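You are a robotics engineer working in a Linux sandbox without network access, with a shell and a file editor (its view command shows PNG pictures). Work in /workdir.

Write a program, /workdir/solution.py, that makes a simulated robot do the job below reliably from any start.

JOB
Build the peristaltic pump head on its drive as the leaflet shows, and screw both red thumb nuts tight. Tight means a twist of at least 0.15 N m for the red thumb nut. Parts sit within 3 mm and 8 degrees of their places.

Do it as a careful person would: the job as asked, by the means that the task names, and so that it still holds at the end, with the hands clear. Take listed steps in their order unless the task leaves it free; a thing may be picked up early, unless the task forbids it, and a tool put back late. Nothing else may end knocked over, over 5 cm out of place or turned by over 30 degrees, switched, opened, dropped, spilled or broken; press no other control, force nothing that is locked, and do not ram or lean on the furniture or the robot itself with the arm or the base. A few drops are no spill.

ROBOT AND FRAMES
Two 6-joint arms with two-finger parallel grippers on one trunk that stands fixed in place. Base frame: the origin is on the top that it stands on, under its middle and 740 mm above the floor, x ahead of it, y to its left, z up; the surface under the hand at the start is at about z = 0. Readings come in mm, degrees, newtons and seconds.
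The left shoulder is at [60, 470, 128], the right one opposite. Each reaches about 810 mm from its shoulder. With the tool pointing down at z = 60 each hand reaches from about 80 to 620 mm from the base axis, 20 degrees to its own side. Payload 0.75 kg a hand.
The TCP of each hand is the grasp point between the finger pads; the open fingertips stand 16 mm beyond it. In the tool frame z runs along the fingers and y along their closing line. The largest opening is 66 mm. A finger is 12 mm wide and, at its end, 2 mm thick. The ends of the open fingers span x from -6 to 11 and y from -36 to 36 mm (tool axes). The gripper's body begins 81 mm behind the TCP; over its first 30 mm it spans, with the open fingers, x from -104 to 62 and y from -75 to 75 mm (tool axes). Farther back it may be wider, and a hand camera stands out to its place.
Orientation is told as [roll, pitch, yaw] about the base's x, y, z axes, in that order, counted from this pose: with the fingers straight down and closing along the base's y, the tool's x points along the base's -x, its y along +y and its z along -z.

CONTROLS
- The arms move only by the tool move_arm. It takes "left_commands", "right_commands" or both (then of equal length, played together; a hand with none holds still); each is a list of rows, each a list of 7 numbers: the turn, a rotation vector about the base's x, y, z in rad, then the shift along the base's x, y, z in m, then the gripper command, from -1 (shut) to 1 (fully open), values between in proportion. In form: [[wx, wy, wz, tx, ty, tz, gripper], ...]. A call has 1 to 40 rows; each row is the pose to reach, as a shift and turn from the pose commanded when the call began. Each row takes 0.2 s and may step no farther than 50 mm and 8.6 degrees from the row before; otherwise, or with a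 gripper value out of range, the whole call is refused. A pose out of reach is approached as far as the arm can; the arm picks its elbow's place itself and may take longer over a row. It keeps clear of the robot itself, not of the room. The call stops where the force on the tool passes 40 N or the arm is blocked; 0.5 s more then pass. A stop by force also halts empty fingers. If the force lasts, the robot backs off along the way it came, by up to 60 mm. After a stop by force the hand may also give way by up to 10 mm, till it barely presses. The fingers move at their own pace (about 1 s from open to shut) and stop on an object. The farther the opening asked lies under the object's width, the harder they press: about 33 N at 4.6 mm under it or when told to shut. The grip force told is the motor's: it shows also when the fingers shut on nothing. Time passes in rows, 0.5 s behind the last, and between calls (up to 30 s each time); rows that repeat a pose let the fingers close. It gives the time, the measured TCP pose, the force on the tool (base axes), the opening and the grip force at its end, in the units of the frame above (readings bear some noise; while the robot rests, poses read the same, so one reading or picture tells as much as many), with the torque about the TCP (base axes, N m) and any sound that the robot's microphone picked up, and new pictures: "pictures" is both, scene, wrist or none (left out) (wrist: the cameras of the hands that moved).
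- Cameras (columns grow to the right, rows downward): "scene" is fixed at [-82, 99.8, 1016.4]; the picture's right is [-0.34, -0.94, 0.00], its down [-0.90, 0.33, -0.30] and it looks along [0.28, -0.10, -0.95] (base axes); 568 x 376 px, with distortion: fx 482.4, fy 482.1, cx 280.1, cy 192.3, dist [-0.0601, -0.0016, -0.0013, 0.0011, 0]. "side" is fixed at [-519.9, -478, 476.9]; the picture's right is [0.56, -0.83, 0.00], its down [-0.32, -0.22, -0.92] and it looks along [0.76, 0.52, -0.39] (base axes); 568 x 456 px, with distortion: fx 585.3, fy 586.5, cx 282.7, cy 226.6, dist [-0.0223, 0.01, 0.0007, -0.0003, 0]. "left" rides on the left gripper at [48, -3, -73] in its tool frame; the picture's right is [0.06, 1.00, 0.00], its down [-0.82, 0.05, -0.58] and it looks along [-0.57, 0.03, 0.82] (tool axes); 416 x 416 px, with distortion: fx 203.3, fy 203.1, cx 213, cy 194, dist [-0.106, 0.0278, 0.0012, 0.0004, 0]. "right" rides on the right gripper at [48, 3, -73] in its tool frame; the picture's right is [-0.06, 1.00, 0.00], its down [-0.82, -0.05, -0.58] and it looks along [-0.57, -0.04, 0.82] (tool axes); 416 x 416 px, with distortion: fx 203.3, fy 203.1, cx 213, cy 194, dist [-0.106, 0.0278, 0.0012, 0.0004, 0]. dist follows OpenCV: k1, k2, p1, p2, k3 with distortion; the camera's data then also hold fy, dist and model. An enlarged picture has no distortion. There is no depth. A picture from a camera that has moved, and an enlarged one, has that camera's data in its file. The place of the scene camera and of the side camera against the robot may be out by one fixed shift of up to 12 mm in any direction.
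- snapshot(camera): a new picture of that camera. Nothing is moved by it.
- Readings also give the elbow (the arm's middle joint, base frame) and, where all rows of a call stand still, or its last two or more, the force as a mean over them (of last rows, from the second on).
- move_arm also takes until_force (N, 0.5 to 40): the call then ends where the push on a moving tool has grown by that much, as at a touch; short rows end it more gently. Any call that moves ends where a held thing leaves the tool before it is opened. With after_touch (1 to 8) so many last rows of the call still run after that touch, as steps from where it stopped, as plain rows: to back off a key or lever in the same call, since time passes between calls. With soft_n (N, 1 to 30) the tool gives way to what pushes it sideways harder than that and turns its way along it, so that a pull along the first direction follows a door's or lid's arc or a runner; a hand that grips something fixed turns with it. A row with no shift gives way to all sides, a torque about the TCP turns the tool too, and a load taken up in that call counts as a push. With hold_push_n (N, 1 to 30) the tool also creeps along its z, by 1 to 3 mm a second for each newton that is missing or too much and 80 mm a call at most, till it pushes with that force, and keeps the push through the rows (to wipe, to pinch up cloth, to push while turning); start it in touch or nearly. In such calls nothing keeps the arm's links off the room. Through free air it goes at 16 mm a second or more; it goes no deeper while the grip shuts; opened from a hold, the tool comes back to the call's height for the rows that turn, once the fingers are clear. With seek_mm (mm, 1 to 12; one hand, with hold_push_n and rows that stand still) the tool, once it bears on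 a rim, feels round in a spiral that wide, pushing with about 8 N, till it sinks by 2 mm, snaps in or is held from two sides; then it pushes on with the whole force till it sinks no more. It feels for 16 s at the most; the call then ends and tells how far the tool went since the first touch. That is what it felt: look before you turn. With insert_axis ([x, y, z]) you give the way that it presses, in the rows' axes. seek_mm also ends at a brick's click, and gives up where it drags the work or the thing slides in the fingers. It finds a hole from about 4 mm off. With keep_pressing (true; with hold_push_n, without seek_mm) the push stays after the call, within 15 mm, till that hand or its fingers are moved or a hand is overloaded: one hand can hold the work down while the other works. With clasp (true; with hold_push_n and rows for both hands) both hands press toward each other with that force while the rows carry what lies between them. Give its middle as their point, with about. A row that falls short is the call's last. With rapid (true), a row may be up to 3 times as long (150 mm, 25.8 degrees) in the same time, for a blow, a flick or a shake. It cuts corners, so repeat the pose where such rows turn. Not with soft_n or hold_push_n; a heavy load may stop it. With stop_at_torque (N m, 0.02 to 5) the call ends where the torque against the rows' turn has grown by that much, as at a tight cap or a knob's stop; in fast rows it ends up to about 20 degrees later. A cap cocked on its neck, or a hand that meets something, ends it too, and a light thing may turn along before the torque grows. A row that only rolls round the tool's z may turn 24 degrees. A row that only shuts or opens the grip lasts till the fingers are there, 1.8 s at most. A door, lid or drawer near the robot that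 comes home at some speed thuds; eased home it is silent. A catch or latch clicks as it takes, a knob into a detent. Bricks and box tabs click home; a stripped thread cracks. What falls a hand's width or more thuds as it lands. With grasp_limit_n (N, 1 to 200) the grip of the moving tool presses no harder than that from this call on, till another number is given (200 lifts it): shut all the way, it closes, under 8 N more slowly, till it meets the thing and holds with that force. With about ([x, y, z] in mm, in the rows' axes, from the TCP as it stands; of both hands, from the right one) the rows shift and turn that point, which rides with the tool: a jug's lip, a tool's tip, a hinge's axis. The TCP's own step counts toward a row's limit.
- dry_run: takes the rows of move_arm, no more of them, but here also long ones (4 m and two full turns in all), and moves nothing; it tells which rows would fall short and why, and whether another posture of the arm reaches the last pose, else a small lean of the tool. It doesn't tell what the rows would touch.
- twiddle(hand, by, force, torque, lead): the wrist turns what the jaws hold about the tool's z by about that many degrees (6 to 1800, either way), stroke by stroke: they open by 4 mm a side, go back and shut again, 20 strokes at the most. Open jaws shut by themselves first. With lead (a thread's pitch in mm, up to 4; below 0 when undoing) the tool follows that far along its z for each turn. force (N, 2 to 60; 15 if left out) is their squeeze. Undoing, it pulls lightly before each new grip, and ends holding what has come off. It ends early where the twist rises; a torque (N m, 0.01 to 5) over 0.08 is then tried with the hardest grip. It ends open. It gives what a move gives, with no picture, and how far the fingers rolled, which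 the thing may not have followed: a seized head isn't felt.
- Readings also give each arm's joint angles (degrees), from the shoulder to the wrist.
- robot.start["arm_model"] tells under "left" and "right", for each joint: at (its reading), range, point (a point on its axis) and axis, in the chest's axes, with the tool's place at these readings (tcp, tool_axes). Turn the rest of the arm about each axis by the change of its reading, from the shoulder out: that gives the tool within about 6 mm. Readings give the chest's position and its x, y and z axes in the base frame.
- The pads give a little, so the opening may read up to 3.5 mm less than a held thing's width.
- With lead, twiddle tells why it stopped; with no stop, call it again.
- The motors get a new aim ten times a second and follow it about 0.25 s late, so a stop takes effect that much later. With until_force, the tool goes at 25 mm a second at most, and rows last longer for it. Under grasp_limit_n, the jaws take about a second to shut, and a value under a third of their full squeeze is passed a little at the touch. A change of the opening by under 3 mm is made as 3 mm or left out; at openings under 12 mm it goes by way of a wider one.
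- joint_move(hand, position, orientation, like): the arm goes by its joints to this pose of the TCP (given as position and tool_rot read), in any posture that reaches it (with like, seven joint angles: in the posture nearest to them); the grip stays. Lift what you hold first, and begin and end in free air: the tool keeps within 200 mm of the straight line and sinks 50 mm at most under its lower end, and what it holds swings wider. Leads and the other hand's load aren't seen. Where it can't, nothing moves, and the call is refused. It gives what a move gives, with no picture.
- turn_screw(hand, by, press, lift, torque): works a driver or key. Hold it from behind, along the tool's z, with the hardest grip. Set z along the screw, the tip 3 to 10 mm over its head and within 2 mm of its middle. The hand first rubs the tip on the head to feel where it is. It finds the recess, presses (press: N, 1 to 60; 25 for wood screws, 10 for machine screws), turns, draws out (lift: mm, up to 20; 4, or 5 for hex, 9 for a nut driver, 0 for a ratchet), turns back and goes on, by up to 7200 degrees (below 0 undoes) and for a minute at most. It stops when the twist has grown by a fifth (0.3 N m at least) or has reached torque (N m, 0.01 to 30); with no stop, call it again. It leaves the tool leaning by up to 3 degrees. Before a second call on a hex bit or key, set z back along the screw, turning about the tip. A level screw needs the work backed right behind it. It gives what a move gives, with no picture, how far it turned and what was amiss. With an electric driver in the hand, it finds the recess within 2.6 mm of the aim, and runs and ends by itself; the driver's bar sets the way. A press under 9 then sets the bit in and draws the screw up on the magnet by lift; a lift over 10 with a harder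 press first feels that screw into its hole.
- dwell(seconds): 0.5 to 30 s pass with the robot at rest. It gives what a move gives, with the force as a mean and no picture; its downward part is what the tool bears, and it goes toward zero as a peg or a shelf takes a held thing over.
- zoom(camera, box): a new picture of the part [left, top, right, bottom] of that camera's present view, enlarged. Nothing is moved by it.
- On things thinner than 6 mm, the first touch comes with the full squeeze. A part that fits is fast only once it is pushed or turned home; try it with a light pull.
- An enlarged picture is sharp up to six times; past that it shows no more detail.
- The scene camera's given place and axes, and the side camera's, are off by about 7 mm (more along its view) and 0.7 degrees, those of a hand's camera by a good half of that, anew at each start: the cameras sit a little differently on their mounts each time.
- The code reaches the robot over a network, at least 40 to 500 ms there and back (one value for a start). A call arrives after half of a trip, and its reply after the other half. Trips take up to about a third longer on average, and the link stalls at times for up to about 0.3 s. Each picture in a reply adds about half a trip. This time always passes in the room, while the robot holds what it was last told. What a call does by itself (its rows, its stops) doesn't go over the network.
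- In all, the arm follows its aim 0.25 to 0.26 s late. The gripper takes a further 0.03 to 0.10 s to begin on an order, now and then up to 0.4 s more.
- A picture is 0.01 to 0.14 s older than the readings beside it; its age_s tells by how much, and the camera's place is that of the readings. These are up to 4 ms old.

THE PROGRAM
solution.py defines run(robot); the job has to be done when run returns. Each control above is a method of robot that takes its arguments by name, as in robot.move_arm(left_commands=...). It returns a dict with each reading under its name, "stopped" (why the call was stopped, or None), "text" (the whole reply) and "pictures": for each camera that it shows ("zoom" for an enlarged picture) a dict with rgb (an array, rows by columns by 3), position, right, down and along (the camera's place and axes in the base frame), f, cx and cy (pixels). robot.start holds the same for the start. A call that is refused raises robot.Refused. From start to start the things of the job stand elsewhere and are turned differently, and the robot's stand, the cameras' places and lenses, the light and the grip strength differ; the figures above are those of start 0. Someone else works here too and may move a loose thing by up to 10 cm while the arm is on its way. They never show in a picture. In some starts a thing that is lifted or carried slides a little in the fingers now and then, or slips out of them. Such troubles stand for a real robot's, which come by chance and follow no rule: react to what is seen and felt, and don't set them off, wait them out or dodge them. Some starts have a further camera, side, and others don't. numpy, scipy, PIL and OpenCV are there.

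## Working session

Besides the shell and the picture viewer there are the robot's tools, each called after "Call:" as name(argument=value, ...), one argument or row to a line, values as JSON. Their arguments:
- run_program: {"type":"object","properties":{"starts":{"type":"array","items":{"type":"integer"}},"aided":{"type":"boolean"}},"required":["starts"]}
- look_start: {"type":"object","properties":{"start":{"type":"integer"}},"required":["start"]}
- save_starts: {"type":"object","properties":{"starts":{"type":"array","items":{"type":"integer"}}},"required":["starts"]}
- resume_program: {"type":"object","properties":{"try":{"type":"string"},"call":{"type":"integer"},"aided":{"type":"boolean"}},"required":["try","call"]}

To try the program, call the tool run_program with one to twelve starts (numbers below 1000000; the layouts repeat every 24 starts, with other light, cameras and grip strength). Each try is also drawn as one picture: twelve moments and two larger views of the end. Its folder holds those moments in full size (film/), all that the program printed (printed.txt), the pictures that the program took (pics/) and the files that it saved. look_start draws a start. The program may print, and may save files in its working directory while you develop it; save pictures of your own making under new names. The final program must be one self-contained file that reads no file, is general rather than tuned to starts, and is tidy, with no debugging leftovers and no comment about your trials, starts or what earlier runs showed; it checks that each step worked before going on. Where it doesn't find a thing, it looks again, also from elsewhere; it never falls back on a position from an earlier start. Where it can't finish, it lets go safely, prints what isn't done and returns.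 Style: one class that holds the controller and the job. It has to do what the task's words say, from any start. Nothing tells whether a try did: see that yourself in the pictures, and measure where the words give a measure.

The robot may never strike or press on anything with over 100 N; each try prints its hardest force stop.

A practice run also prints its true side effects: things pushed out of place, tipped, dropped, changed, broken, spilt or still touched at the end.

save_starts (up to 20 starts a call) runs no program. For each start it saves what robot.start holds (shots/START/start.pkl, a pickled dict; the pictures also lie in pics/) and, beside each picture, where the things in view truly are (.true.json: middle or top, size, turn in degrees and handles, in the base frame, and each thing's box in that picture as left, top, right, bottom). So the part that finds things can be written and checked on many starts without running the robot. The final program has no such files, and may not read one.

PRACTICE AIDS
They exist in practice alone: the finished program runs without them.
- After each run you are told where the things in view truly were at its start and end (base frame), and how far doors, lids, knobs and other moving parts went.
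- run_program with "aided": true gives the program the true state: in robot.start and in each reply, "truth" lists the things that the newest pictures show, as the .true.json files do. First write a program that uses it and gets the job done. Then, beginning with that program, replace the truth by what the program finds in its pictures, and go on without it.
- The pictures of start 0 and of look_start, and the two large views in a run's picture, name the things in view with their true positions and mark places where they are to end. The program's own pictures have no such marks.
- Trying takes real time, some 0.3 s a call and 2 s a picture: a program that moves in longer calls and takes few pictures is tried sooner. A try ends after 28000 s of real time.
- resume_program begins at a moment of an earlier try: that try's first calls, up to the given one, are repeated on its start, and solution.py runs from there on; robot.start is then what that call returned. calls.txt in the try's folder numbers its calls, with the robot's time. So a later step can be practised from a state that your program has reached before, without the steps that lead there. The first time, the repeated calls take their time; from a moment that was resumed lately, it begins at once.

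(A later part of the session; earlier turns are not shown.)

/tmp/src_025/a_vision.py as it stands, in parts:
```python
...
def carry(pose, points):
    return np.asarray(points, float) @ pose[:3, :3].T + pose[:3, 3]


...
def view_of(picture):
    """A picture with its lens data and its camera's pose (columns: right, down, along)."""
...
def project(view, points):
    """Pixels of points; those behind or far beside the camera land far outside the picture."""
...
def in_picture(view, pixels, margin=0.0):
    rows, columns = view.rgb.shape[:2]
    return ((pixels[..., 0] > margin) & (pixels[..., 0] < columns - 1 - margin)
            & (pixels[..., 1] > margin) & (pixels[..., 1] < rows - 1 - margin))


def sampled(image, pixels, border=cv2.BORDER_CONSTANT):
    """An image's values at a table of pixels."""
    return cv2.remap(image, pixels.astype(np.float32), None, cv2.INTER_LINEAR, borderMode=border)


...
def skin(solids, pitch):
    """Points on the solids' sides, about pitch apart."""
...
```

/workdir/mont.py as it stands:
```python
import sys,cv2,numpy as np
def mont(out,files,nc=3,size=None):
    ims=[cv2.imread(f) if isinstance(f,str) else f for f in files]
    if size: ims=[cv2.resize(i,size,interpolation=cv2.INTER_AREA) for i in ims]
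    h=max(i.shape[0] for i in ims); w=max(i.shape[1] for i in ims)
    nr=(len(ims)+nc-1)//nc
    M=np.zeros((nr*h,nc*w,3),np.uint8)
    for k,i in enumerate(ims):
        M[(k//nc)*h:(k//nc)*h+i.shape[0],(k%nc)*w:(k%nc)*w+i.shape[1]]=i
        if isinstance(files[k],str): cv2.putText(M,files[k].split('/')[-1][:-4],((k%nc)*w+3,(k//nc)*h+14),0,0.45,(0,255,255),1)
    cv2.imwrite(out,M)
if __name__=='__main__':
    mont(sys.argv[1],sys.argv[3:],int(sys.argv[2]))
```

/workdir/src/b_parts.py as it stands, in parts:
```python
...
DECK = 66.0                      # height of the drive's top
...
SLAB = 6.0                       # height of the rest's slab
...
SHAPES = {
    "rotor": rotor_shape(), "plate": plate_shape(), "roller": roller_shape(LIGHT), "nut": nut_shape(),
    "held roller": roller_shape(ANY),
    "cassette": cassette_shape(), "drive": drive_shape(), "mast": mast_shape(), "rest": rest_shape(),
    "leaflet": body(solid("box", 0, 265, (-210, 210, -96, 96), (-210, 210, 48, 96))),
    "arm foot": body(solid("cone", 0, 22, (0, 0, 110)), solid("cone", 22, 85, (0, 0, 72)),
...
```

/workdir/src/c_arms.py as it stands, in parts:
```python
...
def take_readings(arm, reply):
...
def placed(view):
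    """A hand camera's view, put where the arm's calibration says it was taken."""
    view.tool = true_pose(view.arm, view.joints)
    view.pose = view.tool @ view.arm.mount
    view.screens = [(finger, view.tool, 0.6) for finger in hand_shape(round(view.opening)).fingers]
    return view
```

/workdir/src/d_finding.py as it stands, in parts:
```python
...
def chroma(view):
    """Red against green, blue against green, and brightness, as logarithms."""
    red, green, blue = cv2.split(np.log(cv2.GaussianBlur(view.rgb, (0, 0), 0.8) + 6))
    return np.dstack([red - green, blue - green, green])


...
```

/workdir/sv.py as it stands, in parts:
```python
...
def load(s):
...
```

```bash
cd /workdir && cat src/a_vision.py
```

```text
# ---------------------------------------------------------------- frames and cameras

def frame(rot=None, pos=(0.0, 0.0, 0.0)):
    """A 4 x 4 pose from a rotation matrix and a position."""
    pose = np.eye(4)
    if rot is not None:
        pose[:3, :3] = rot
    pose[:3, 3] = pos
    return pose


def turn(vector):
    return cv2.Rodrigues(np.array(vector, float))[0]


def turn_of(rot):
    return Rotation.from_matrix(rot).as_rotvec()


def about_z(degrees):
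    return turn([0.0, 0.0, np.radians(degrees)])


def inverse(pose):
    return frame(pose[:3, :3].T, -pose[:3, :3].T @ pose[:3, 3])


def carry(pose, points):
    return np.asarray(points, float) @ pose[:3, :3].T + pose[:3, 3]


def yaw_of(pose):
    return np.degrees(np.arctan2(pose[1, 0] - pose[0, 1], pose[0, 0] + pose[1, 1]))


def tilt_of(pose):
    return np.degrees(np.arccos(np.clip(pose[2, 2], -1.0, 1.0)))


def wrap(angle, period=360.0):
    return (angle + period / 2) % period - period / 2


def unit(vector):
    vector = np.asarray(vector, float)
    return vector / (np.linalg.norm(vector, axis=-1, keepdims=True) + 1e-12)


def cross(a, b):
    return np.array([a[1] * b[2] - a[2] * b[1], a[2] * b[0] - a[0] * b[2], a[0] * b[1] - a[1] * b[0]])


def swing_between(start, end):
    """The shortest turn from one direction to another."""
    axis = cross(start, end)
    return unit(axis) * np.arctan2(np.linalg.norm(axis), np.dot(start, end))


def gap(start, end):
    """The shift and the turn from one pose to another."""
    return np.concatenate([end[:3, 3] - start[:3, 3], turn_of(end[:3, :3] @ start[:3, :3].T)])


def view_of(picture):
    """A picture with its lens data and its camera's pose (columns: right, down, along)."""
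    axes = np.column_stack([picture["right"], picture["down"], picture["along"]])
    left, _, right = np.linalg.svd(axes)
    dist = picture.get("dist")
    return SimpleNamespace(
        rgb=np.asarray(picture["rgb"], np.float32), pose=frame(left @ right, picture["position"]),
        focal=np.array([picture["f"], picture.get("fy") or picture["f"]], float),
        centre=np.array([picture["cx"], picture["cy"]], float),
        dist=np.zeros(5) if dist is None else np.asarray(dist, float), screens=[], masks=None)


def project(view, points):
    """Pixels of points; those behind or far beside the camera land far outside the picture."""
    local = (np.asarray(points, float) - view.pose[:3, 3]) @ view.pose[:3, :3]
    depth = np.maximum(local[..., 2], 1e-3)
    x, y = np.clip(local[..., 0] / depth, -3, 3), np.clip(local[..., 1] / depth, -3, 3)
    k1, k2, p1, p2, k3 = view.dist
    r2 = np.minimum(x * x + y * y, 2.5)
    radial = 1 + r2 * (k1 + r2 * (k2 + r2 * k3))
    bent = np.stack([x * radial + 2 * p1 * x * y + p2 * (r2 + 2 * x * x),
                     y * radial + p1 * (r2 + 2 * y * y) + 2 * p2 * x * y], axis=-1)
    return bent * view.focal + view.centre


def rays(view, pixels):
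    """Unit directions of the sight lines through pixels."""
    matrix = np.array([[view.focal[0], 0, view.centre[0]], [0, view.focal[1], view.centre[1]], [0, 0, 1]])
    flat = cv2.undistortPoints(np.asarray(pixels, float).reshape(-1, 1, 2), matrix, view.dist).reshape(-1, 2)
    return unit(np.column_stack([flat, np.ones(len(flat))]) @ view.pose[:3, :3].T)


def on_level(view, pixels, height):
    """Where the sight lines through pixels meet a level plane."""
    ways = rays(view, pixels)
    return view.pose[:3, 3] + ways * ((height - view.pose[2, 3]) / np.minimum(ways[:, 2], -1e-3))[:, None]


def in_picture(view, pixels, margin=0.0):
    rows, columns = view.rgb.shape[:2]
    return ((pixels[..., 0] > margin) & (pixels[..., 0] < columns - 1 - margin)
            & (pixels[..., 1] > margin) & (pixels[..., 1] < rows - 1 - margin))


def sampled(image, pixels, border=cv2.BORDER_CONSTANT):
    """An image's values at a table of pixels."""
    return cv2.remap(image, pixels.astype(np.float32), None, cv2.INTER_LINEAR, borderMode=border)


# ---------------------------------------------------------------- shapes
# A shape is a set of edge samples, each with the normals of the two faces that meet there,
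# plus the round walls whose outline depends on the viewpoint, and solids that hide things.
# An edge's tint is the colour direction in which the part stands out from its surroundings.
# Wide searches use a rough shape without the fine detail, where there is one.

ANY, BLUE, RED, BRASS, DARK, LIGHT, GREY = range(7)
TINTS = np.array([[0, 0, 0], [0, -1, 1], [1, -1, 0], [1, 0, -1], [-0.3, -0.5, -0.2], [1, 0, 0], [2, -2, 0]], float)


def new_shape():
    return SimpleNamespace(edges=[], walls=[], solids=[], hollows=[], rough=None)


def solid(kind, z0, z1, bottom, top=None):
    """A box (x0, x1, y0, y1), a cone (x, y, radius) or a half ring (inner, outer), which may taper."""
    return kind, z0, z1, np.array(bottom, float), None if top is None else np.subtract(top, bottom)


def add_edge(shape, points, along, normal_a, normal_b, tint, crease):
    count = len(points)
    columns = [np.broadcast_to(np.asarray(v, float), (count, 3)) for v in (points, along, normal_a, normal_b)]
    shape.edges.append(np.column_stack(columns + [np.full(count, tint), np.full(count, float(crease))]))


def add_ring(shape, centre, before, corner, after, tint, crease=False, span=(0.0, 360.0)):
    """The circular edge at one corner (r, z) of a turned profile that has its material on the left."""
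    count = int((24 if corner[0] < 6 else 56 if corner[0] < 15 else 112) * (span[1] - span[0]) / 360)
    angle = np.radians(span[0] + (np.arange(count) + 0.5) * (span[1] - span[0]) / count)
    out = np.column_stack([np.cos(angle), np.sin(angle), np.zeros(count)])
    normals = []
    for start, end in ((before, corner), (corner, after)):
        step = unit(np.subtract(end, start))
        normals.append(out * step[1] - UP * step[0])
    add_edge(shape, out * corner[0] + [centre[0], centre[1], corner[1]], np.cross(UP, out), *normals, tint, crease)


def add_line(shape, start, end, normal_a, normal_b, tint, crease=False, pitch=2.0):
    start, end = np.asarray(start, float), np.asarray(end, float)
    count = int(max(4, round(np.linalg.norm(end - start) / pitch)))
    share = ((np.arange(count) + 0.5) / count)[:, None]
    add_edge(shape, start + share * (end - start), unit(end - start), normal_a, normal_b, tint, crease)


def add_turned(shape, centre, profile, tint, creases=(), bare=()):
    """An upright turned solid; its profile (r, z) runs from the bottom outward, up and back inward."""
    for i in range(1, len(profile) - 1):
        if i not in bare:
            add_ring(shape, centre, *profile[i - 1:i + 2], tint, i in creases)
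    for (r0, z0), (r1, z1) in zip(profile, profile[1:]):
        if z1 > z0:
            shape.solids.append(solid("cone", z0, z1, (*centre, r0), None if r0 == r1 else (*centre, r1)))
            if r0 == r1 and z1 - z0 > 3:
                shape.walls.append((centre[0], centre[1], r0, z0, z1, tint))


def add_pin(shape, centre, radius, foot, top, chamfer):
    profile = [(0, foot), (radius, foot), (radius, top - chamfer), (radius - chamfer, top), (0, top)]
    add_turned(shape, centre, profile, ANY, creases=(2, 3), bare=(1,))


def add_bore(shape, centre, radius, sink, top, tint=ANY):
    """The mouth of a countersunk hole."""
    profile = [(radius + 2 * sink, top), (radius + sink, top), (radius, top - sink), (radius, top - 2 * sink)]
    add_ring(shape, centre, *profile[1:], tint, True)
    shape.hollows.append(solid("cone", top - sink, top + 1e-3, (*centre, radius), (*centre, radius + sink)))


def distance(solids, points):
    """About how far points lie outside the solids; negative inside."""
    x, y, z = points[..., 0], points[..., 1], points[..., 2]
    least = np.full(x.shape, np.inf)
    for kind, z0, z1, size, taper in solids:
        if taper is not None:
            share = np.clip((z - z0) / (z1 - z0), 0, 1)
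            size = [start + share * change if change else start for start, change in zip(size, taper)]
        if kind == "box":
            aside = np.maximum(np.maximum(size[0] - x, x - size[1]), np.maximum(size[2] - y, y - size[3]))
        elif kind == "cone":
            aside = np.hypot(x - size[0], y - size[1]) - size[2]
        else:
            radius = np.hypot(x, y)
            aside = np.maximum(np.maximum(size[0] - radius, radius - size[1]), -y)
        least = np.minimum(least, np.maximum(aside, np.maximum(z0 - z, z - z1)))
    return least


def skin(solids, pitch):
    """Points on the solids' sides, about pitch apart."""
    def spaced(start, end, length):
        return np.linspace(start, end, int(np.ceil(length / pitch)) + 1)

    points = []
    for kind, z0, z1, bottom, taper in solids:
        for z in spaced(z0, z1, z1 - z0):
            size = bottom if taper is None else bottom + taper * (z - z0) / (z1 - z0)
            if kind == "box":
                xs, ys = spaced(*size[:2], size[1] - size[0]), spaced(*size[2:], size[3] - size[2])
                points += [(x, y, z) for x in xs for y in ys if z in (z0, z1) or x in size[:2] or y in size[2:]]
            elif kind == "cone":
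                points += [(size[0] + size[2] * np.cos(a), size[1] + size[2] * np.sin(a), z)
                           for a in spaced(0, 2 * np.pi, 2 * np.pi * size[2] + pitch)[1:]]
            else:
                points += [(r * np.cos(a), r * np.sin(a), z) for r in size for a in spaced(0, np.pi, np.pi * r)]
    return np.array(points)


def finished(shape, pitch=6.0):
    """The shape with its skin and the ball that holds it."""
    shape.skin = skin(shape.solids, pitch)
    shape.middle = (shape.skin.min(0) + shape.skin.max(0)) / 2
    shape.radius = np.linalg.norm(shape.skin - shape.middle, axis=1).max()
    return shape


def body(*solids, pitch=20.0):
    shape = new_shape()
    shape.solids += solids
    return finished(shape, pitch)


def stacked(*layers):
    """Shapes, each raised by a height, as one shape."""
    whole = new_shape()
    for shape, lift in layers:
        whole.edges += [edge + lift * np.eye(edge.shape[1])[2] for edge in shape.edges]
        whole.walls += [(x, y, radius, z0 + lift, z1 + lift, tint) for x, y, radius, z0, z1, tint in shape.walls]
        whole.solids += [(kind, z0 + lift, z1 + lift, *sizes) for kind, z0, z1, *sizes in shape.solids]
        whole.hollows += [(kind, z0 + lift, z1 + lift, *sizes) for kind, z0, z1, *sizes in shape.hollows]
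    if layers[0][0].rough:
        whole.rough = stacked(*((shape.rough or shape, lift) for shape, lift in layers))
    return finished(whole)


def outline(shape, eye):
    """Edge samples for an eye in the shape's frame: place, direction, outward normal, tint, and which count."""
    table = np.vstack(shape.edges)
    points, along, normal_a, normal_b = (table[:, i:i + 3] for i in (0, 3, 6, 9))
    sight = unit(eye - points)
    front_a, front_b = (normal_a * sight).sum(1), (normal_b * sight).sum(1)
    contour = front_a * front_b < 0
    counts = contour | ((table[:, 13] > 0) & (front_a > 0) & (front_b > 0))
    parts = [(points, along, normal_a + normal_b, np.where(contour, table[:, 12], ANY), counts)]
    for x, y, radius, z0, z1, tint in shape.walls:
        toward = eye[:2] - (x, y)
        spread = np.arccos(min(1.0, radius / (np.linalg.norm(toward) + 1e-9)))
        for angle in np.arctan2(toward[1], toward[0]) + np.array([spread, -spread]):
            out = np.array([np.cos(angle), np.sin(angle), 0.0])
            heights = np.linspace(z0, z1, 12)[1:-1]
            each = np.ones((10, 1))
            parts.append((out * radius + [x, y, 0] + heights[:, None] * UP, each * UP, each * out,
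                          np.full(10, tint), np.full(10, spread > 0.5)))
    points, along, out, tint, counts = (np.concatenate(column) for column in zip(*parts))
    return points, along, out, tint.astype(int), counts


SIGHT_STEPS = np.concatenate([np.arange(0.7, 8, 1.2), np.arange(9, 30, 2.0), np.arange(30, 90, 4.0)])


def self_hidden(shape, points, eye):
    if not shape.solids:
        return np.zeros(len(points), bool)
    path = points[:, None] + unit(eye - points)[:, None] * SIGHT_STEPS[SIGHT_STEPS < 2 * shape.radius, None]
    return ((distance(shape.solids, path) < -0.03) & (distance(shape.hollows, path) > 0.03)).any(1)


def screened(points, eye, screens):
    """Which points are hidden from an eye by screens, (shape, pose, margin) each."""
    blocked = np.zeros(len(points), bool)
    ways, lengths = unit(eye - points), np.linalg.norm(eye - points, axis=1)
    for shape, pose, margin in screens:
        toward, radius = carry(pose, shape.middle) - points, shape.radius + margin
        along = (toward * ways).sum(1)
        near = ~blocked & (along > -radius) & (np.linalg.norm(toward - along[:, None] * ways, axis=1) < radius)
        if near.any():
            steps = np.clip(along[near, None] + np.arange(-radius, radius, 2.0), 0, lengths[near, None])
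            path = points[near, None] + ways[near, None] * steps[..., None]
            blocked[near] = (distance(shape.solids, carry(inverse(pose), path)) < margin).any(1)
    return blocked


# ---------------------------------------------------------------- fitting shapes to pictures

def find_edges(view, pixels, normals, tints, reach):
    """Distance along each normal to the likeliest edge within reach, and that edge's strength."""
    steps = np.arange(-reach - 3, reach + 4, dtype=float)
    sideways = np.column_stack([-normals[:, 1], normals[:, 0]])
    lines = pixels[:, None] + steps[:, None] * normals[:, None]
    profile = sum(sampled(view.rgb, lines + shift * sideways[:, None], cv2.BORDER_REPLICATE)
                  for shift in (-1.2, 0.0, 1.2)) / 3
    slopes = []
    for values in (np.log(profile + 14.0), profile):
        rise = -gaussian_filter1d(values, 0.9, axis=1, order=1, mode="nearest")
        tinted = np.einsum("nmc,nc->nm", rise, TINTS[tints])
        slopes.append(np.where((tints == ANY)[:, None], np.sqrt((rise ** 2).mean(2)), np.maximum(tinted, 0)))
    relative, plain = slopes
    peak = np.zeros(relative.shape, bool)
    peak[:, 3:-3] = (relative[:, 3:-3] >= relative[:, 2:-4]) & (relative[:, 3:-3] > relative[:, 4:-2])
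    best = np.argmax(peak * np.sqrt(relative) * np.exp(-0.5 * (steps / (reach + 0.5)) ** 2), axis=1)
    each = np.arange(len(best))
    window = np.clip(best[:, None] + np.arange(-2, 3), 0, len(steps) - 1)
    mass = plain[each[:, None], window]
    mass = np.maximum(mass - 0.4 * mass.max(1, keepdims=True), 0) + 1e-9
    return (mass * steps[window]).sum(1) / mass.sum(1), relative[each, best] * peak[each, best]


def match_edges(shape, pose, view, reach, screens=()):
    """Pair the shape's visible edge samples with edges in a picture, within reach (mm)."""
    eye = carry(inverse(pose), view.pose[:3, 3])
    points, along, out, tints, counts = outline(shape, eye)
    index = np.flatnonzero(counts & in_picture(view, project(view, carry(pose, points)), 5))
    index = index[~screened(carry(pose, points[index]), view.pose[:3, 3], [*screens, *view.screens])]
    index = index[~self_hidden(shape, points[index], eye)]
    if len(index) < 3:
        return None
    points, along, out, tints = points[index], along[index], out[index], tints[index]
    pixels = project(view, carry(pose, points))
    tangent = unit(project(view, carry(pose, points + 0.1 * along)) - pixels)
    normals = np.column_stack([tangent[:, 1], -tangent[:, 0]])
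    normals *= np.where(((project(view, carry(pose, points + 0.1 * out)) - pixels) * normals).sum(1) < 0, -1, 1)[:, None]
    scale = view.focal[0] / np.median(np.linalg.norm(points - eye, axis=1))
    reach = int(np.clip(round(reach * scale), 2, 60))
    offsets, strength = find_edges(view, pixels, normals, tints, reach)
    return SimpleNamespace(view=view, points=points, normals=normals, reach=reach, slack=max(1.0, 0.3 * scale),
                           spots=pixels + offsets[:, None] * normals, weight=np.clip((strength - 0.008) / 0.03, 0, 1))


def misses(match, pose):
    return ((project(match.view, carry(pose, match.points)) - match.spots) * match.normals).sum(1)


def nudged(pose, step):
    return frame(turn(step[3:]) @ pose[:3, :3], pose[:3, 3] + step[:3])


def fit_shape(shape, guess, view, reaches, spread, screens=()):
    """Fit a shape's pose to a picture, narrowing the search through reaches (mm).

    spread tells how well the guess is known: mm along, then degrees about, the three axes.
    The result's share is the part of the visible outline that lies on an edge in the picture.
    """
    pose = guess.copy()
    prior = 1 / np.concatenate([spread[:3], np.radians(spread[3:])])
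    probes = np.diag([0.01] * 3 + [1e-4] * 3)
    for reach in reaches:
        match = match_edges(shape.rough if shape.rough and reach > 2.5 else shape, pose, view, reach, screens)
        if match is None:
            return SimpleNamespace(pose=guess, share=0.0, count=0, error=np.array(spread, float), match=None)
        miss = misses(match, pose)
        slope = np.column_stack([(misses(match, nudged(pose, probe)) - miss) / probe.sum() for probe in probes])
        for narrowing in (0.6, 0.4, 0.25, 0.2):
            width = max(0.6, narrowing * match.reach)
            weight = match.weight / (1 + (miss / (1.5 * width)) ** 2) ** 2 / (2.5 * width) ** 2
            firmness = np.diag(prior ** 2) + slope.T @ (slope * weight[:, None])
            pose = nudged(pose, np.linalg.solve(firmness, -prior ** 2 * gap(guess, pose) - slope.T @ (weight * miss)))
            miss = misses(match, pose)
    good = (np.abs(miss) < match.slack) & (match.weight > 0.25)
    error = np.sqrt(np.diag(np.linalg.inv(firmness))) * np.array([1, 1, 1] + [180 / np.pi] * 3)
    return SimpleNamespace(pose=pose, share=good.mean(), count=int(good.sum()), error=error, match=match)
```

```bash
cd /workdir && cat src/c_arms.py; cat lib.py tr.sh hi.sh ed.py; cat q6.py
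```

```text
# ---------------------------------------------------------------- the arms

FINGERTIP, PAD, FULL_OPENING = 16.0, 3.9, 66.0       # tool z of the tips, tool x of their middle
DOWN = np.diag([-1.0, 1.0, -1.0])
# How far an arm may differ from its readings: six joints, its foot's shift and its foot's tilt.
ARM_SPREAD = np.concatenate([np.radians([1.5, 0.7, 0.7, 3.5, 2.5, 3.0]), [6.0, 4.0, 1.5], np.radians([0.35, 0.35])])


def new_arm(name, start):
    model = start["arm_model"][name]
    chest = frame(np.array(start["chest axes"], float).T, start["chest position"])
    moving = [i for i, (low, high) in enumerate(model["range"]) if high > low]
    points = carry(chest, np.array(model["point"])[moving])
    tool = chest @ frame(Rotation.from_matrix(np.array(model["tool_axes"]).T).as_matrix(), model["tcp"])
    shoulder, elbow, wrist = points[1], points[2], points[4]
    arm = SimpleNamespace(
        name=name, side=np.sign(shoulder[1]), moving=moving, rest=np.radians(model["at"])[moving], points=points,
        axes=unit(np.array(model["axis"])[moving] @ chest[:3, :3].T), tool=tool, shoulder=shoulder,
        upper=np.linalg.norm(elbow - shoulder), fore=np.linalg.norm(wrist - elbow),
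        hand=np.linalg.norm(tool[:3, 3] - wrist), errors=np.zeros(len(ARM_SPREAD)), asked=FULL_OPENING, load=None,
        guard=new_thing("guard", frame(None, shoulder * [1, 1, 0])),
        barred=[])                # poses of the tool that have come to nothing since a part was last taken
    take_readings(arm, start)
    arm.handed = np.sign(arm.axes[5] @ tool[:3, 2])
    arm.lead = np.minimum(*give(arm, arm.joints))
    arm.mount = inverse(arm.read) @ view_of(start["pictures"][name]).pose
    arm.lens = view_of(start["pictures"][name])
    return arm


def take_readings(arm, reply):
    rot = Rotation.from_euler("xyz", reply[arm.name + "_tool_rot"], degrees=True).as_matrix() @ DOWN
    arm.read = frame(rot, reply[arm.name + "_position"])
    arm.joints = solve(arm, arm.read, np.radians(reply[arm.name + "_joint angles"])[arm.moving])
    arm.opening = reply[arm.name + "_gripper_width"]
    arm.force = np.array(reply[arm.name + "_ft_force"], float)
    arm.twist = reply[arm.name + "_moment"][2]


def forward(arm, joints):
    """The tool's pose at these joint angles, and how it moves with each of them."""
    chain, points, axes = np.eye(4), [], []
    for point, axis, angle in zip(arm.points, arm.axes, joints - arm.rest):
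        points.append(chain[:3, :3] @ point + chain[:3, 3])
        axes.append(chain[:3, :3] @ axis)
        rot = turn(axis * angle)
        chain = chain @ frame(rot, point - rot @ point)
    pose = chain @ arm.tool
    return pose, np.vstack([np.cross(axes, pose[:3, 3] - np.array(points)).T, np.transpose(axes)])


def solve(arm, pose, joints):
    """The joint angles near the given ones that put the tool at a pose."""
    lengths = np.array([1, 1, 1, 200, 200, 200.0])
    for _ in range(12):
        now, slope = forward(arm, joints)
        miss, slope = gap(now, pose) * lengths, slope * lengths[:, None]
        if np.abs(miss).max() < 0.01:
            break
        joints = joints + np.clip(np.linalg.solve(slope.T @ slope + 25 * np.eye(6), slope.T @ miss), -0.3, 0.3)
    return joints


def roll_of(arm):
    """The wrist's roll in degrees, which grows as the hand turns clockwise."""
    return arm.handed * np.degrees(arm.joints[5])


def rolled(arm, joints, degrees):
    return np.append(joints[:5], arm.handed * np.radians(degrees))


def foot_error(arm, errors):
    rot = turn([errors[9], errors[10], 0.0])
    return frame(rot, arm.shoulder - rot @ arm.shoulder + errors[6:9])


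def true_pose(arm, joints=None, errors=None):
    """Where the tool really is at these joint readings."""
    joints = arm.joints if joints is None else joints
    errors = arm.errors if errors is None else errors
    return foot_error(arm, errors) @ forward(arm, joints + errors[:6])[0]


def joints_along(arm, poses):
    """What the joints will read along a path of true poses."""
    joints, stations = arm.joints + arm.errors[:6], []
    for pose in poses:
        joints = solve(arm, inverse(foot_error(arm, arm.errors)) @ pose, joints)
        stations.append(joints - arm.errors[:6])
    return stations


def give(arm, joints):
    """How far each joint sags past its aim, and how far the aim has to run ahead before the joint follows."""
    reach = np.hypot(*(carry(forward(arm, joints)[0], [0, 0, -arm.hand]) - arm.shoulder)[:2])
    return np.radians([[0.0, 0.00316 * reach - 0.15, 0.37, 0.0, 0.0, 0.0], [0.13, 0.26 + 0.00192 * reach, 0.35, 0.1, 0.16, 0.19]])


def commands(arm, stations):
    """The commanded poses that take the joints through stations, from the present one on; the last aim; and
    where friction will let the joints come to rest."""
    lead, last, resting = arm.lead, arm.joints, arm.joints
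    before = last + lead - give(arm, last)[0]
    poses = [forward(arm, before)[0]]
    for joints in stations:
        (sag, play), moves = give(arm, joints), np.abs(joints - last) > 1e-7
        lead, last = np.where(moves, np.clip(lead + 8 * (joints - last), -play, play), lead), joints
        aim, resting = last + lead - sag, np.clip(resting, last + lead - play, last + lead + play)
        shift, spin = np.split(gap(poses[-1], forward(arm, aim)[0]), 2)
        steps = [np.linalg.norm(shift) / 44, np.linalg.norm(spin) / 0.135] if moves[:5].any() else []
        count = 1 + int(max([*steps, abs(aim - before)[5] / (0.135 if steps else 0.4)]))
        poses += [forward(arm, between)[0] for between in np.linspace(before, aim, count + 1)[1:]]
        before = aim
    return poses, last + lead, resting


def rows_of(poses, opening):
    """The rows that lead from the first of some commanded poses through the others."""
    grip, rows, last = float(np.clip(2 * opening / FULL_OPENING - 1, -1, 1)), [], np.zeros(3)
    for pose in poses[1:]:
        shift, spin = np.split(gap(poses[0], pose), 2)
        last = min(spin, spin - 2 * np.pi * unit(spin), key=lambda way: np.linalg.norm(way - last))
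        rows.append([*last.tolist(), *(shift / 1000).tolist(), grip])
    return rows


def trimmed(arm, miss, point):
    """Joint readings that take up a small miss at a point of the tool, sparing the joints that stick most."""
    pose, slope = forward(arm, arm.joints + arm.errors[:6])
    slope[:3] += np.cross(slope[3:].T, pose[:3, :3] @ point).T
    weights = 1 / np.array([0.25, 0.25, 1.0, 0.01, 0.01, 0.007])
    slope, stiffness = slope * weights[:, None], np.diag(np.radians([2, 0.5, 1, 2, 2, 2]) ** -2.0)
    return arm.joints + np.linalg.solve(slope.T @ slope + stiffness, slope.T @ (miss * weights))


def posture(arm, pose):
    """How the arm stands, elbow up, with its tool at a pose (mm and degrees)."""
    shoulder = arm.shoulder + arm.errors[6:9]
    wrist = pose[:3, 3] - arm.hand * pose[:3, 2]
    reach = wrist - shoulder
    span, heading = np.linalg.norm(reach), np.arctan2(reach[1], reach[0])
    across = np.array([-np.sin(heading), np.cos(heading), 0.0])
    raised = np.arccos(np.clip((arm.upper ** 2 + span ** 2 - arm.fore ** 2) / (2 * arm.upper * span), -1, 1))
    elbow = shoulder + turn(-raised * across) @ reach * arm.upper / span
    forearm = unit(wrist - elbow)
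    hinge = unit(cross(forearm, pose[:3, 2]))
    return SimpleNamespace(
        shoulder=shoulder, elbow=elbow, wrist=wrist, span=span, heading=np.degrees(heading),
        bend=np.degrees(np.arccos(np.clip(forearm @ pose[:3, 2], -1, 1))),
        twist=np.degrees(np.arccos(np.clip(hinge @ across, -1, 1))),
        roll=np.degrees(np.arctan2(hinge @ pose[:3, 0], hinge @ pose[:3, 1])))


def strain(arm, pose):
    """How awkward a pose is for an arm: 0 is easy, and infinite is out of its reach."""
    stand = posture(arm, pose)
    spare = arm.upper + arm.fore - stand.span
    if spare < 12 or stand.span < 130 or not 15 < stand.bend < 119 or stand.twist > 75 or abs(stand.roll) > 158:
        return np.inf
    return (max(0.0, 45 - spare) / 12) ** 2 + (max(0.0, abs(stand.roll) - 100) / 40) ** 2 + (stand.twist / 45) ** 2


def tool_pose(position, yaw, swing=(0.0, 0.0, 0.0)):
    return frame(turn(swing) @ about_z(yaw) @ DOWN, position)


def heading_of(tool):
    return yaw_of(tool[:3, :3] @ DOWN)


def glide(arm, start, goal, pace=30.0):
    """Poses along a straight line; the hand turns whichever way its wrist allows."""
    ends = []
    for pose in (start, goal):
        swing, stand = swing_between(-UP, pose[:3, 2]), posture(arm, pose)
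        yaw = yaw_of(turn(-swing) @ pose[:3, :3] @ DOWN)
        heading = wrap(stand.heading + 90 * arm.side) - 90 * arm.side
        ends.append(np.concatenate([pose[:3, 3], swing, [heading - stand.roll + wrap(yaw - heading + stand.roll)]]))
    change = ends[1] - ends[0]
    count = max(np.linalg.norm(change[:3]) / pace, (np.degrees(np.linalg.norm(change[3:6])) + abs(change[6])) / 7)
    count = max(1, int(np.ceil(count)))
    return [tool_pose(at[:3], at[6], at[3:6]) for at in (ends[0] + change * (i + 1) / count for i in range(count))]


def finger_shape(opening):
    """The outline of the two fingers as the hand's camera sees it, in the tool's frame."""
    shape, sight = new_shape(), np.array([-4.0, 0.0, 9.0])
    for side in (1, -1):
        near, far, root, outer, flank = ((x, side * (opening / 2 + y), z) for x, y, z in (
            (8.8, -0.05, 16), (-1.0, -0.15, 15.8), (-21.2, 5.55, -40), (8.8, 1.75, 16), (11.6, 7.85, 2)))
        for start, end, out, pitch in ((near, far, (0, -side, 0), 1.0), (far, root, (0, -side, 0), 2.0),
                                       (outer, flank, (1, 0, 0), 1.0)):
            step = unit(np.subtract(end, start))
            add_line(shape, start + step, end - step, out + sight, out - sight, DARK, pitch=pitch)
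    return shape


def finger_solids(opening, side):
    """One finger, from its root to its tip, in the tool's frame."""
    levels = [(-75, -24, 24, 5, 28), (-50, -29, 30, 5, 28), (-37, -22, 22, 4, 26), (-14, -12, 15, 1, 15),
              (4, -6, 11.3, 0, 7), (FINGERTIP, -3, 9, 0, 2)]
    sizes = [(x0, x1, *sorted((side * (opening / 2 + y0), side * (opening / 2 + y1)))) for _, x0, x1, y0, y1 in levels]
    return [solid("box", levels[i][0], levels[i + 1][0], sizes[i], sizes[i + 1]) for i in range(len(levels) - 1)]


HAND_BODY = skin([solid("box", -96, -75, (-20, 20, -76, 76)), solid("box", -102, -96, (-36, 32, -76, 76)),
                  solid("box", -86, -75, (42, 63, -10, 10), (52, 55, -10, 10)), solid("box", -96, -95, (48, 52, -10, 10)),
                  solid("box", -121, -99, (-116, -39, -22, 22), (-105, -98, -22, 22)),
                  solid("box", -141, -121, (-80, -39, -22, 22), (-116, -39, -22, 22)),
                  solid("cone", -215, -135, (0, 0, 42))], 11.0)


@lru_cache(maxsize=None)
def hand_shape(opening):
    """The fingers as screens, and the hand's skin with the room that each of its points needs."""
    fingers = [finger_solids(opening, side) for side in (1, -1)]
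    points = np.vstack([skin(finger[3:], 3.5) for finger in fingers] + [skin(finger[:3], 10.0) for finger in fingers]
                       + [HAND_BODY])
    return SimpleNamespace(fingers=[body(*finger) for finger in fingers], skin=points,
                           room=np.interp(-points[:, 2], [-5, 20, 80], [0.0, 1.0, 5.0]))


def camera_mount(arm, view):
    """The camera's pose on the hand, from where a picture shows the fingers; None if they aren't made out."""
    shape = finger_shape(view.opening)
    view = SimpleNamespace(**{**vars(view), "pose": arm.mount, "screens": []})
    points, _, out, _, _ = outline(shape, arm.mount[:3, 3])
    points, out = points[points[:, 2] > -5], out[points[:, 2] > -5]
    shifts = np.stack(np.meshgrid(*[np.arange(-12.0, 13)] * 3), axis=-1).reshape(-1, 1, 3)
    light = np.log(cv2.GaussianBlur(view.rgb.mean(2), (0, 0), 1.5) + 15)
    beside, within = (sampled(light, project(view, points + step * unit(out) + shifts)) for step in (1.5, -1.5))
    guess = frame(None, shifts[np.minimum(beside - within, 0.6).mean(1).argmax(), 0])
    fit = fit_shape(shape, guess, view, (2.0, 1.0, 0.6), (8, 8, 8, 0.6, 0.6, 0.6))
    return inverse(fit.pose) @ arm.mount if fit.share > 0.7 and fit.count > 50 else None


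def calibrate(arms, sightings):
    """Set the arms' errors so that all sightings of the drive agree, and give the drive's pose."""
    def unpacked(values):
        errors = {arm.name: part * ARM_SPREAD for arm, part in zip(arms, values[3:].reshape(len(arms), -1))}
        return frame(about_z(values[2]), (values[0], values[1], 0.0)), errors

    def residuals(values):
        drive, errors = unpacked(values)
        return np.concatenate([values[3:]] + [
            gap(drive, true_pose(seen.arm, seen.joints, errors[seen.arm.name]) @ seen.in_tool) / seen.spread
            for seen in sightings])

    last = true_pose(sightings[-1].arm, sightings[-1].joints) @ sightings[-1].in_tool
    start = np.concatenate([last[:2, 3], [yaw_of(last)]] + [arm.errors / ARM_SPREAD for arm in arms])
    drive, errors = unpacked(least_squares(residuals, start, loss="soft_l1", f_scale=2.0).x)
    for arm in arms:
        arm.errors = errors[arm.name]
    return drive


def sighting(view, fit):
    spread = np.hypot(fit.error, [0.4, 0.4, 0.4, 0.25, 0.25, 0.25])
    return SimpleNamespace(arm=view.arm, joints=view.joints, in_tool=inverse(view.tool) @ fit.pose,
                           spread=np.concatenate([spread[:3], np.radians(spread[3:])]))


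def placed(view):
    """A hand camera's view, put where the arm's calibration says it was taken."""
    view.tool = true_pose(view.arm, view.joints)
    view.pose = view.tool @ view.arm.mount
    view.screens = [(finger, view.tool, 0.6) for finger in hand_shape(round(view.opening)).fingers]
    return view
import glob,pickle,time,sys
for _f in sorted(glob.glob('/workdir/src/*.py')): exec(compile(open(_f).read(),_f,'exec'))
from mont import mont
np.set_printoptions(precision=2,suppress=True,linewidth=200)
def draw(view,fit,k=2,base=None):
    im=cv2.resize(view.rgb[...,::-1].astype(np.uint8),None,fx=k,fy=k,interpolation=cv2.INTER_CUBIC) if base is None else base
    for m in [fit.match] if fit.match else []:
        if m.view is not view: continue
        u=project(view,carry(fit.pose,m.points)); ms=misses(m,fit.pose)
        for p,e,w in zip(u,ms,m.weight):
            c=(0,255,0) if abs(e)<m.slack and w>0.25 else (0,0,255)
            cv2.circle(im,(int(round((p[0]+.5)*k*4-2)),int(round((p[1]+.5)*k*4-2))),4,c,-1,cv2.LINE_AA,2)
    return im
#!/bin/bash
# tr.sh RUN FROM TO : trace lines of calls FROM..TO, compact
awk -v a=$2 -v b=$3 '$1>=a && $1<=b' runs/$1/trace.txt | sed 's/ err \[.*//; s/  */ /g; s/\[ /[/g; s/ \]/]/g' | grep -v "^ *[0-9]* *<\(press_on\|may_go\|examine\|find\)\|>find\|>take_stock\|>check_load\|>check_base\|>may_go" | cut -c1-${4:-150}
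#!/bin/bash
# hi.sh RUN FROM TO : high-level trace
./tr.sh $1 $2 $3 170 | grep -E "CHECKP|PRINT|>take |>set_down|>mount|>face|>forget|>examine|fit [a-z ]*\* |>let_go|>stages|<stages|<insert|<inspect|stopp|force|left the|REFUS|>nudge|>shove" | cut -c1-${4:-120}
def sub(path,*pairs):
    s=open(path).read()
    for a,b in pairs:
        assert s.count(a)==1,(path,s.count(a),a[:70]); s=s.replace(a,b)
    open(path,'w').write(s)
def between(path,a,b,new):
    s=open(path).read(); assert s.count(a)==1,(a,s.count(a)); i=s.index(a); j=s.index(b,i+1) if b else len(s)
    open(path,'w').write(s[:i]+new+s[j:])
from feas import *
rng=np.random.default_rng(int(sys.argv[1]))
for k in range(5):
    s=int(rng.integers(24)); B=builder(s); kind,tilt=[('roller',90),('nut',90),('nut',180)][k%3]
    B.things=[t for t in B.things if not(t.loose and t.kind in('rotor','roller'))]
    while 1:
        spot=np.array([rng.uniform(60,330),rng.uniform(-280,280),0])
        if min(distance(t.shape.solids,carry(inverse(t.pose),spot+3*UP)) for t in B.things)>25: break
    p=new_thing(kind,lying_at(SHAPES[kind],about_z(rng.uniform(0,360))@turn([0,-np.radians(tilt),0]),spot),0,True); B.things.append(p)
    seats=[B.drive.pose@frame(None,np.add(o,(0,0,COLLAR*(kind=='roller')))) for o in SEATS[kind]]
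    t0=time.time(); print(s,kind,tilt,spot[:2].round(),carry_out(B,p,seats[:1])[0],'%.0fs'%(time.time()-t0),flush=True)
```

```bash
cd /workdir && cat > /tmp/v.py <<'EOF'
from lib import *
for run,calls in (('036_start247',(166,168,170,173)),):
    log=pickle.load(open('/workdir/runs/%s/log.pkl'%run,'rb'))
    ims=[]
    for e in log:
        if e.get('call') in('snapshot',) and 160<=e['n']<=176:
            p=list(e['r']['pictures'].values())[0]; ims.append(cv2.resize(p['rgb'][...,::-1],None,fx=1.5,fy=1.5,interpolation=cv2.INTER_CUBIC)); print(e['n'])
    cv2.imwrite('/tmp/a.png',np.hstack(ims[:3]))
EOF
PYTHONPATH=. python3 /tmp/v.py; ./hi.sh 036_start247 150 180; ./hi.sh 036_start240 100 900 | grep -n "PRINT" | head -20
```

```text
160 <insert True
160 >let_go R 45.0
163 <inspect True
163 CHECKPOINT 163
163 >face [181.6 40.2 0.] 240
17:121 PRINT DROP roller [131.2 -70.5 134.6]
19:126 PRINT the roller has slipped out of the hand
109:294 PRINT Gave up: no roller is to be seen that a hand can take. Not done: roller, plate, cassette, nut, nut.Traceback (most recent call last):
  File "/tmp/v.py", line 1, in <module>
    from lib import *
  File "/workdir/lib.py", line 2, in <module>
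    for _f in sorted(glob.glob('/workdir/src/*.py')): exec(compile(open(_f).read(),_f,'exec'))
                                                      ~~~~^^^^^^^^^^^^^^^^^^^^^^^^^^^^^^^^^^^^
  File "/workdir/src/0_head.py", line 7, in <module>
    import cv2
ModuleNotFoundError: No module named 'cv2'
```

View /tmp/a.png

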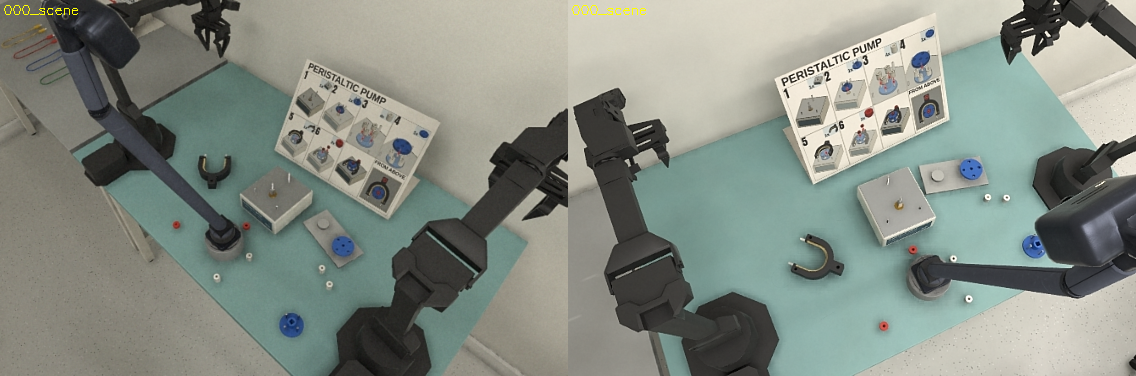

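```bash
cd /workdir && echo $PYTHONPATH; export OMP_NUM_THREADS=1; cp /tmp/v.py ./v_tmp.py; python3 v_tmp.py
```

```text
166
168
170
173
175
```

View /tmp/a.png

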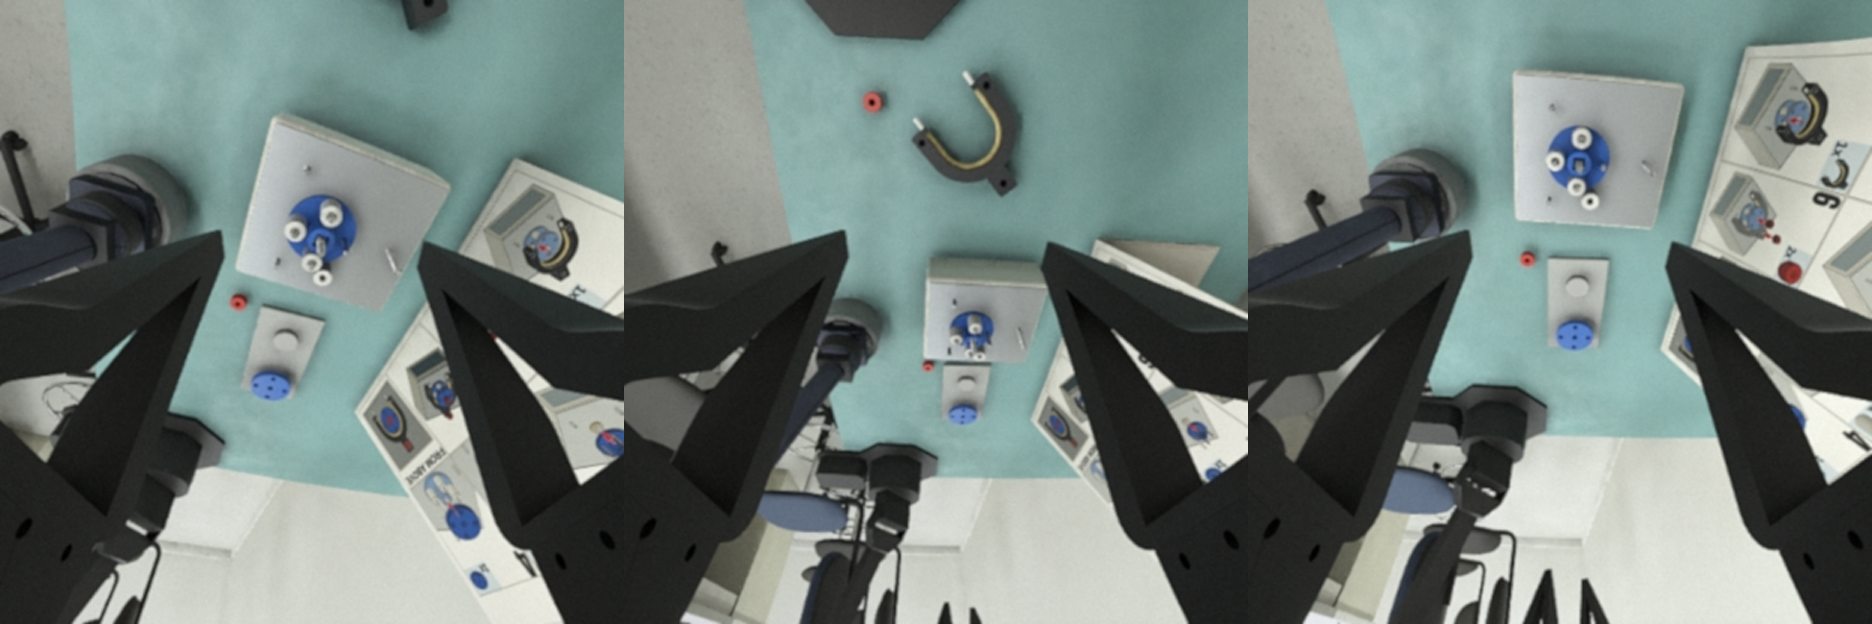

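```bash
cd /workdir && export OMP_NUM_THREADS=1; cat > /tmp/v.py <<'EOF'
from lib import *
def views(run,lo,hi):
    log=pickle.load(open('/workdir/runs/%s/log.pkl'%run,'rb')); st=pickle.load(open('/workdir/runs/%s/state.pkl'%run,'rb'))
    arms={a.name:a for a in st['arms']}; out=[]
    for e in log:
        if e.get('call')=='move_arm' and 'r' in e:
            for a in arms.values(): take_readings(a,e['r'])
        if e.get('call')=='snapshot' and lo<=e['n']<=hi:
            a=arms[e['k']['camera']]; v=view_of(e['r']['pictures'][a.name]); v.arm,v.joints,v.opening=a,a.joints,a.opening; v.n=e['n']; out.append(placed(v))
    for t in st['things']+st['mounted']: t.shape=SHAPES[t.kind]
    return st,out
if __name__=='__main__':
  ims=[]
  for run,lo,hi in (('036_start247',166,166),('036_start240',264,290)):
    st,vs=views(run,lo,hi)
    for v in vs[:3]:
        c=chroma(v); print(run,v.n)
        for t,level in [(st['drive'],DECK)]+[(t,SLAB) for t in st['things'] if t.kind=='rest']:
            top=carry(t.pose,t.shape.skin[np.abs(t.shape.skin[:,2]-level)<0.1]); u=project(v,top); u=u[in_picture(v,u,2)]
            if len(u): print(t.kind,len(u),np.percentile(sampled(c,u[None])[0]-v.arm.table,[10,50,90],axis=0).T.ravel())
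        g=np.clip((c[...,2]-v.arm.table[2]+0.2)*300,0,255).astype(np.uint8)
        ims.append(np.vstack([v.rgb[...,::-1].astype(np.uint8),cv2.applyColorMap(g,cv2.COLORMAP_JET)]))
  cv2.imwrite('/tmp/a.png',np.hstack(ims))
EOF
cp /tmp/v.py snaps.py; python3 snaps.py; ./hi.sh 036_start240 250 300
```

```text
036_start247 166
drive 601 [ 0.05  0.2   0.2   0.    0.01  0.19 -0.45 -0.05  0.17]
rest 72 [-0.07  0.15  0.2  -0.01  0.    0.41 -0.45 -0.08  0.09]
036_start240 265
drive 347 [-0.11  0.2   0.21 -0.01  0.02  0.49 -0.62  0.07  0.26]
036_start240 267
drive 439 [-0.12  0.2   0.21 -0.    0.02  0.49 -0.56  0.16  0.36]
rest 2 [ 0.15  0.17  0.2   0.01  0.01  0.02 -0.33 -0.06  0.2 ]
036_start240 270
drive 233 [ 0.07  0.2   0.2   0.01  0.03  0.29 -0.46  0.06  0.26]
267 fit roller* 0.00/0 at [-156.8 -69.3 0.] yaw 0.0 tilt 0.0 d [0. 0. 0. 0. 0. 0.]
267 fit roller* 0.00/0 at [-158.8 -61.3 7.6] yaw 0.0 tilt 90.0 d [0. 0. 0. 0. 0. 0.]
285 fit roller* 0.00/0 at [-163.9 52.7 0.] yaw 0.0 tilt 0.0 d [0. 0. 0. 0. 0. 0.]
285 fit roller* 0.00/0 at [-166. 63.6 7.6] yaw 0.0 tilt 90.0 d [0. 0. 0. 0. 0. 0.]
288 fit roller* 0.00/0 at [-74.1 -388. 0.] yaw 0.0 tilt 0.0 d [0. 0. 0. 0. 0. 0.]
288 fit roller* 0.00/0 at [-75.8 -380.3 7.6] yaw 0.0 tilt 90.0 d [0. 0. 0. 0. 0. 0.]
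294 PRINT Gave up: no roller is to be seen that a hand can take. Not done: roller, plate, cassette, nut, nut.
```

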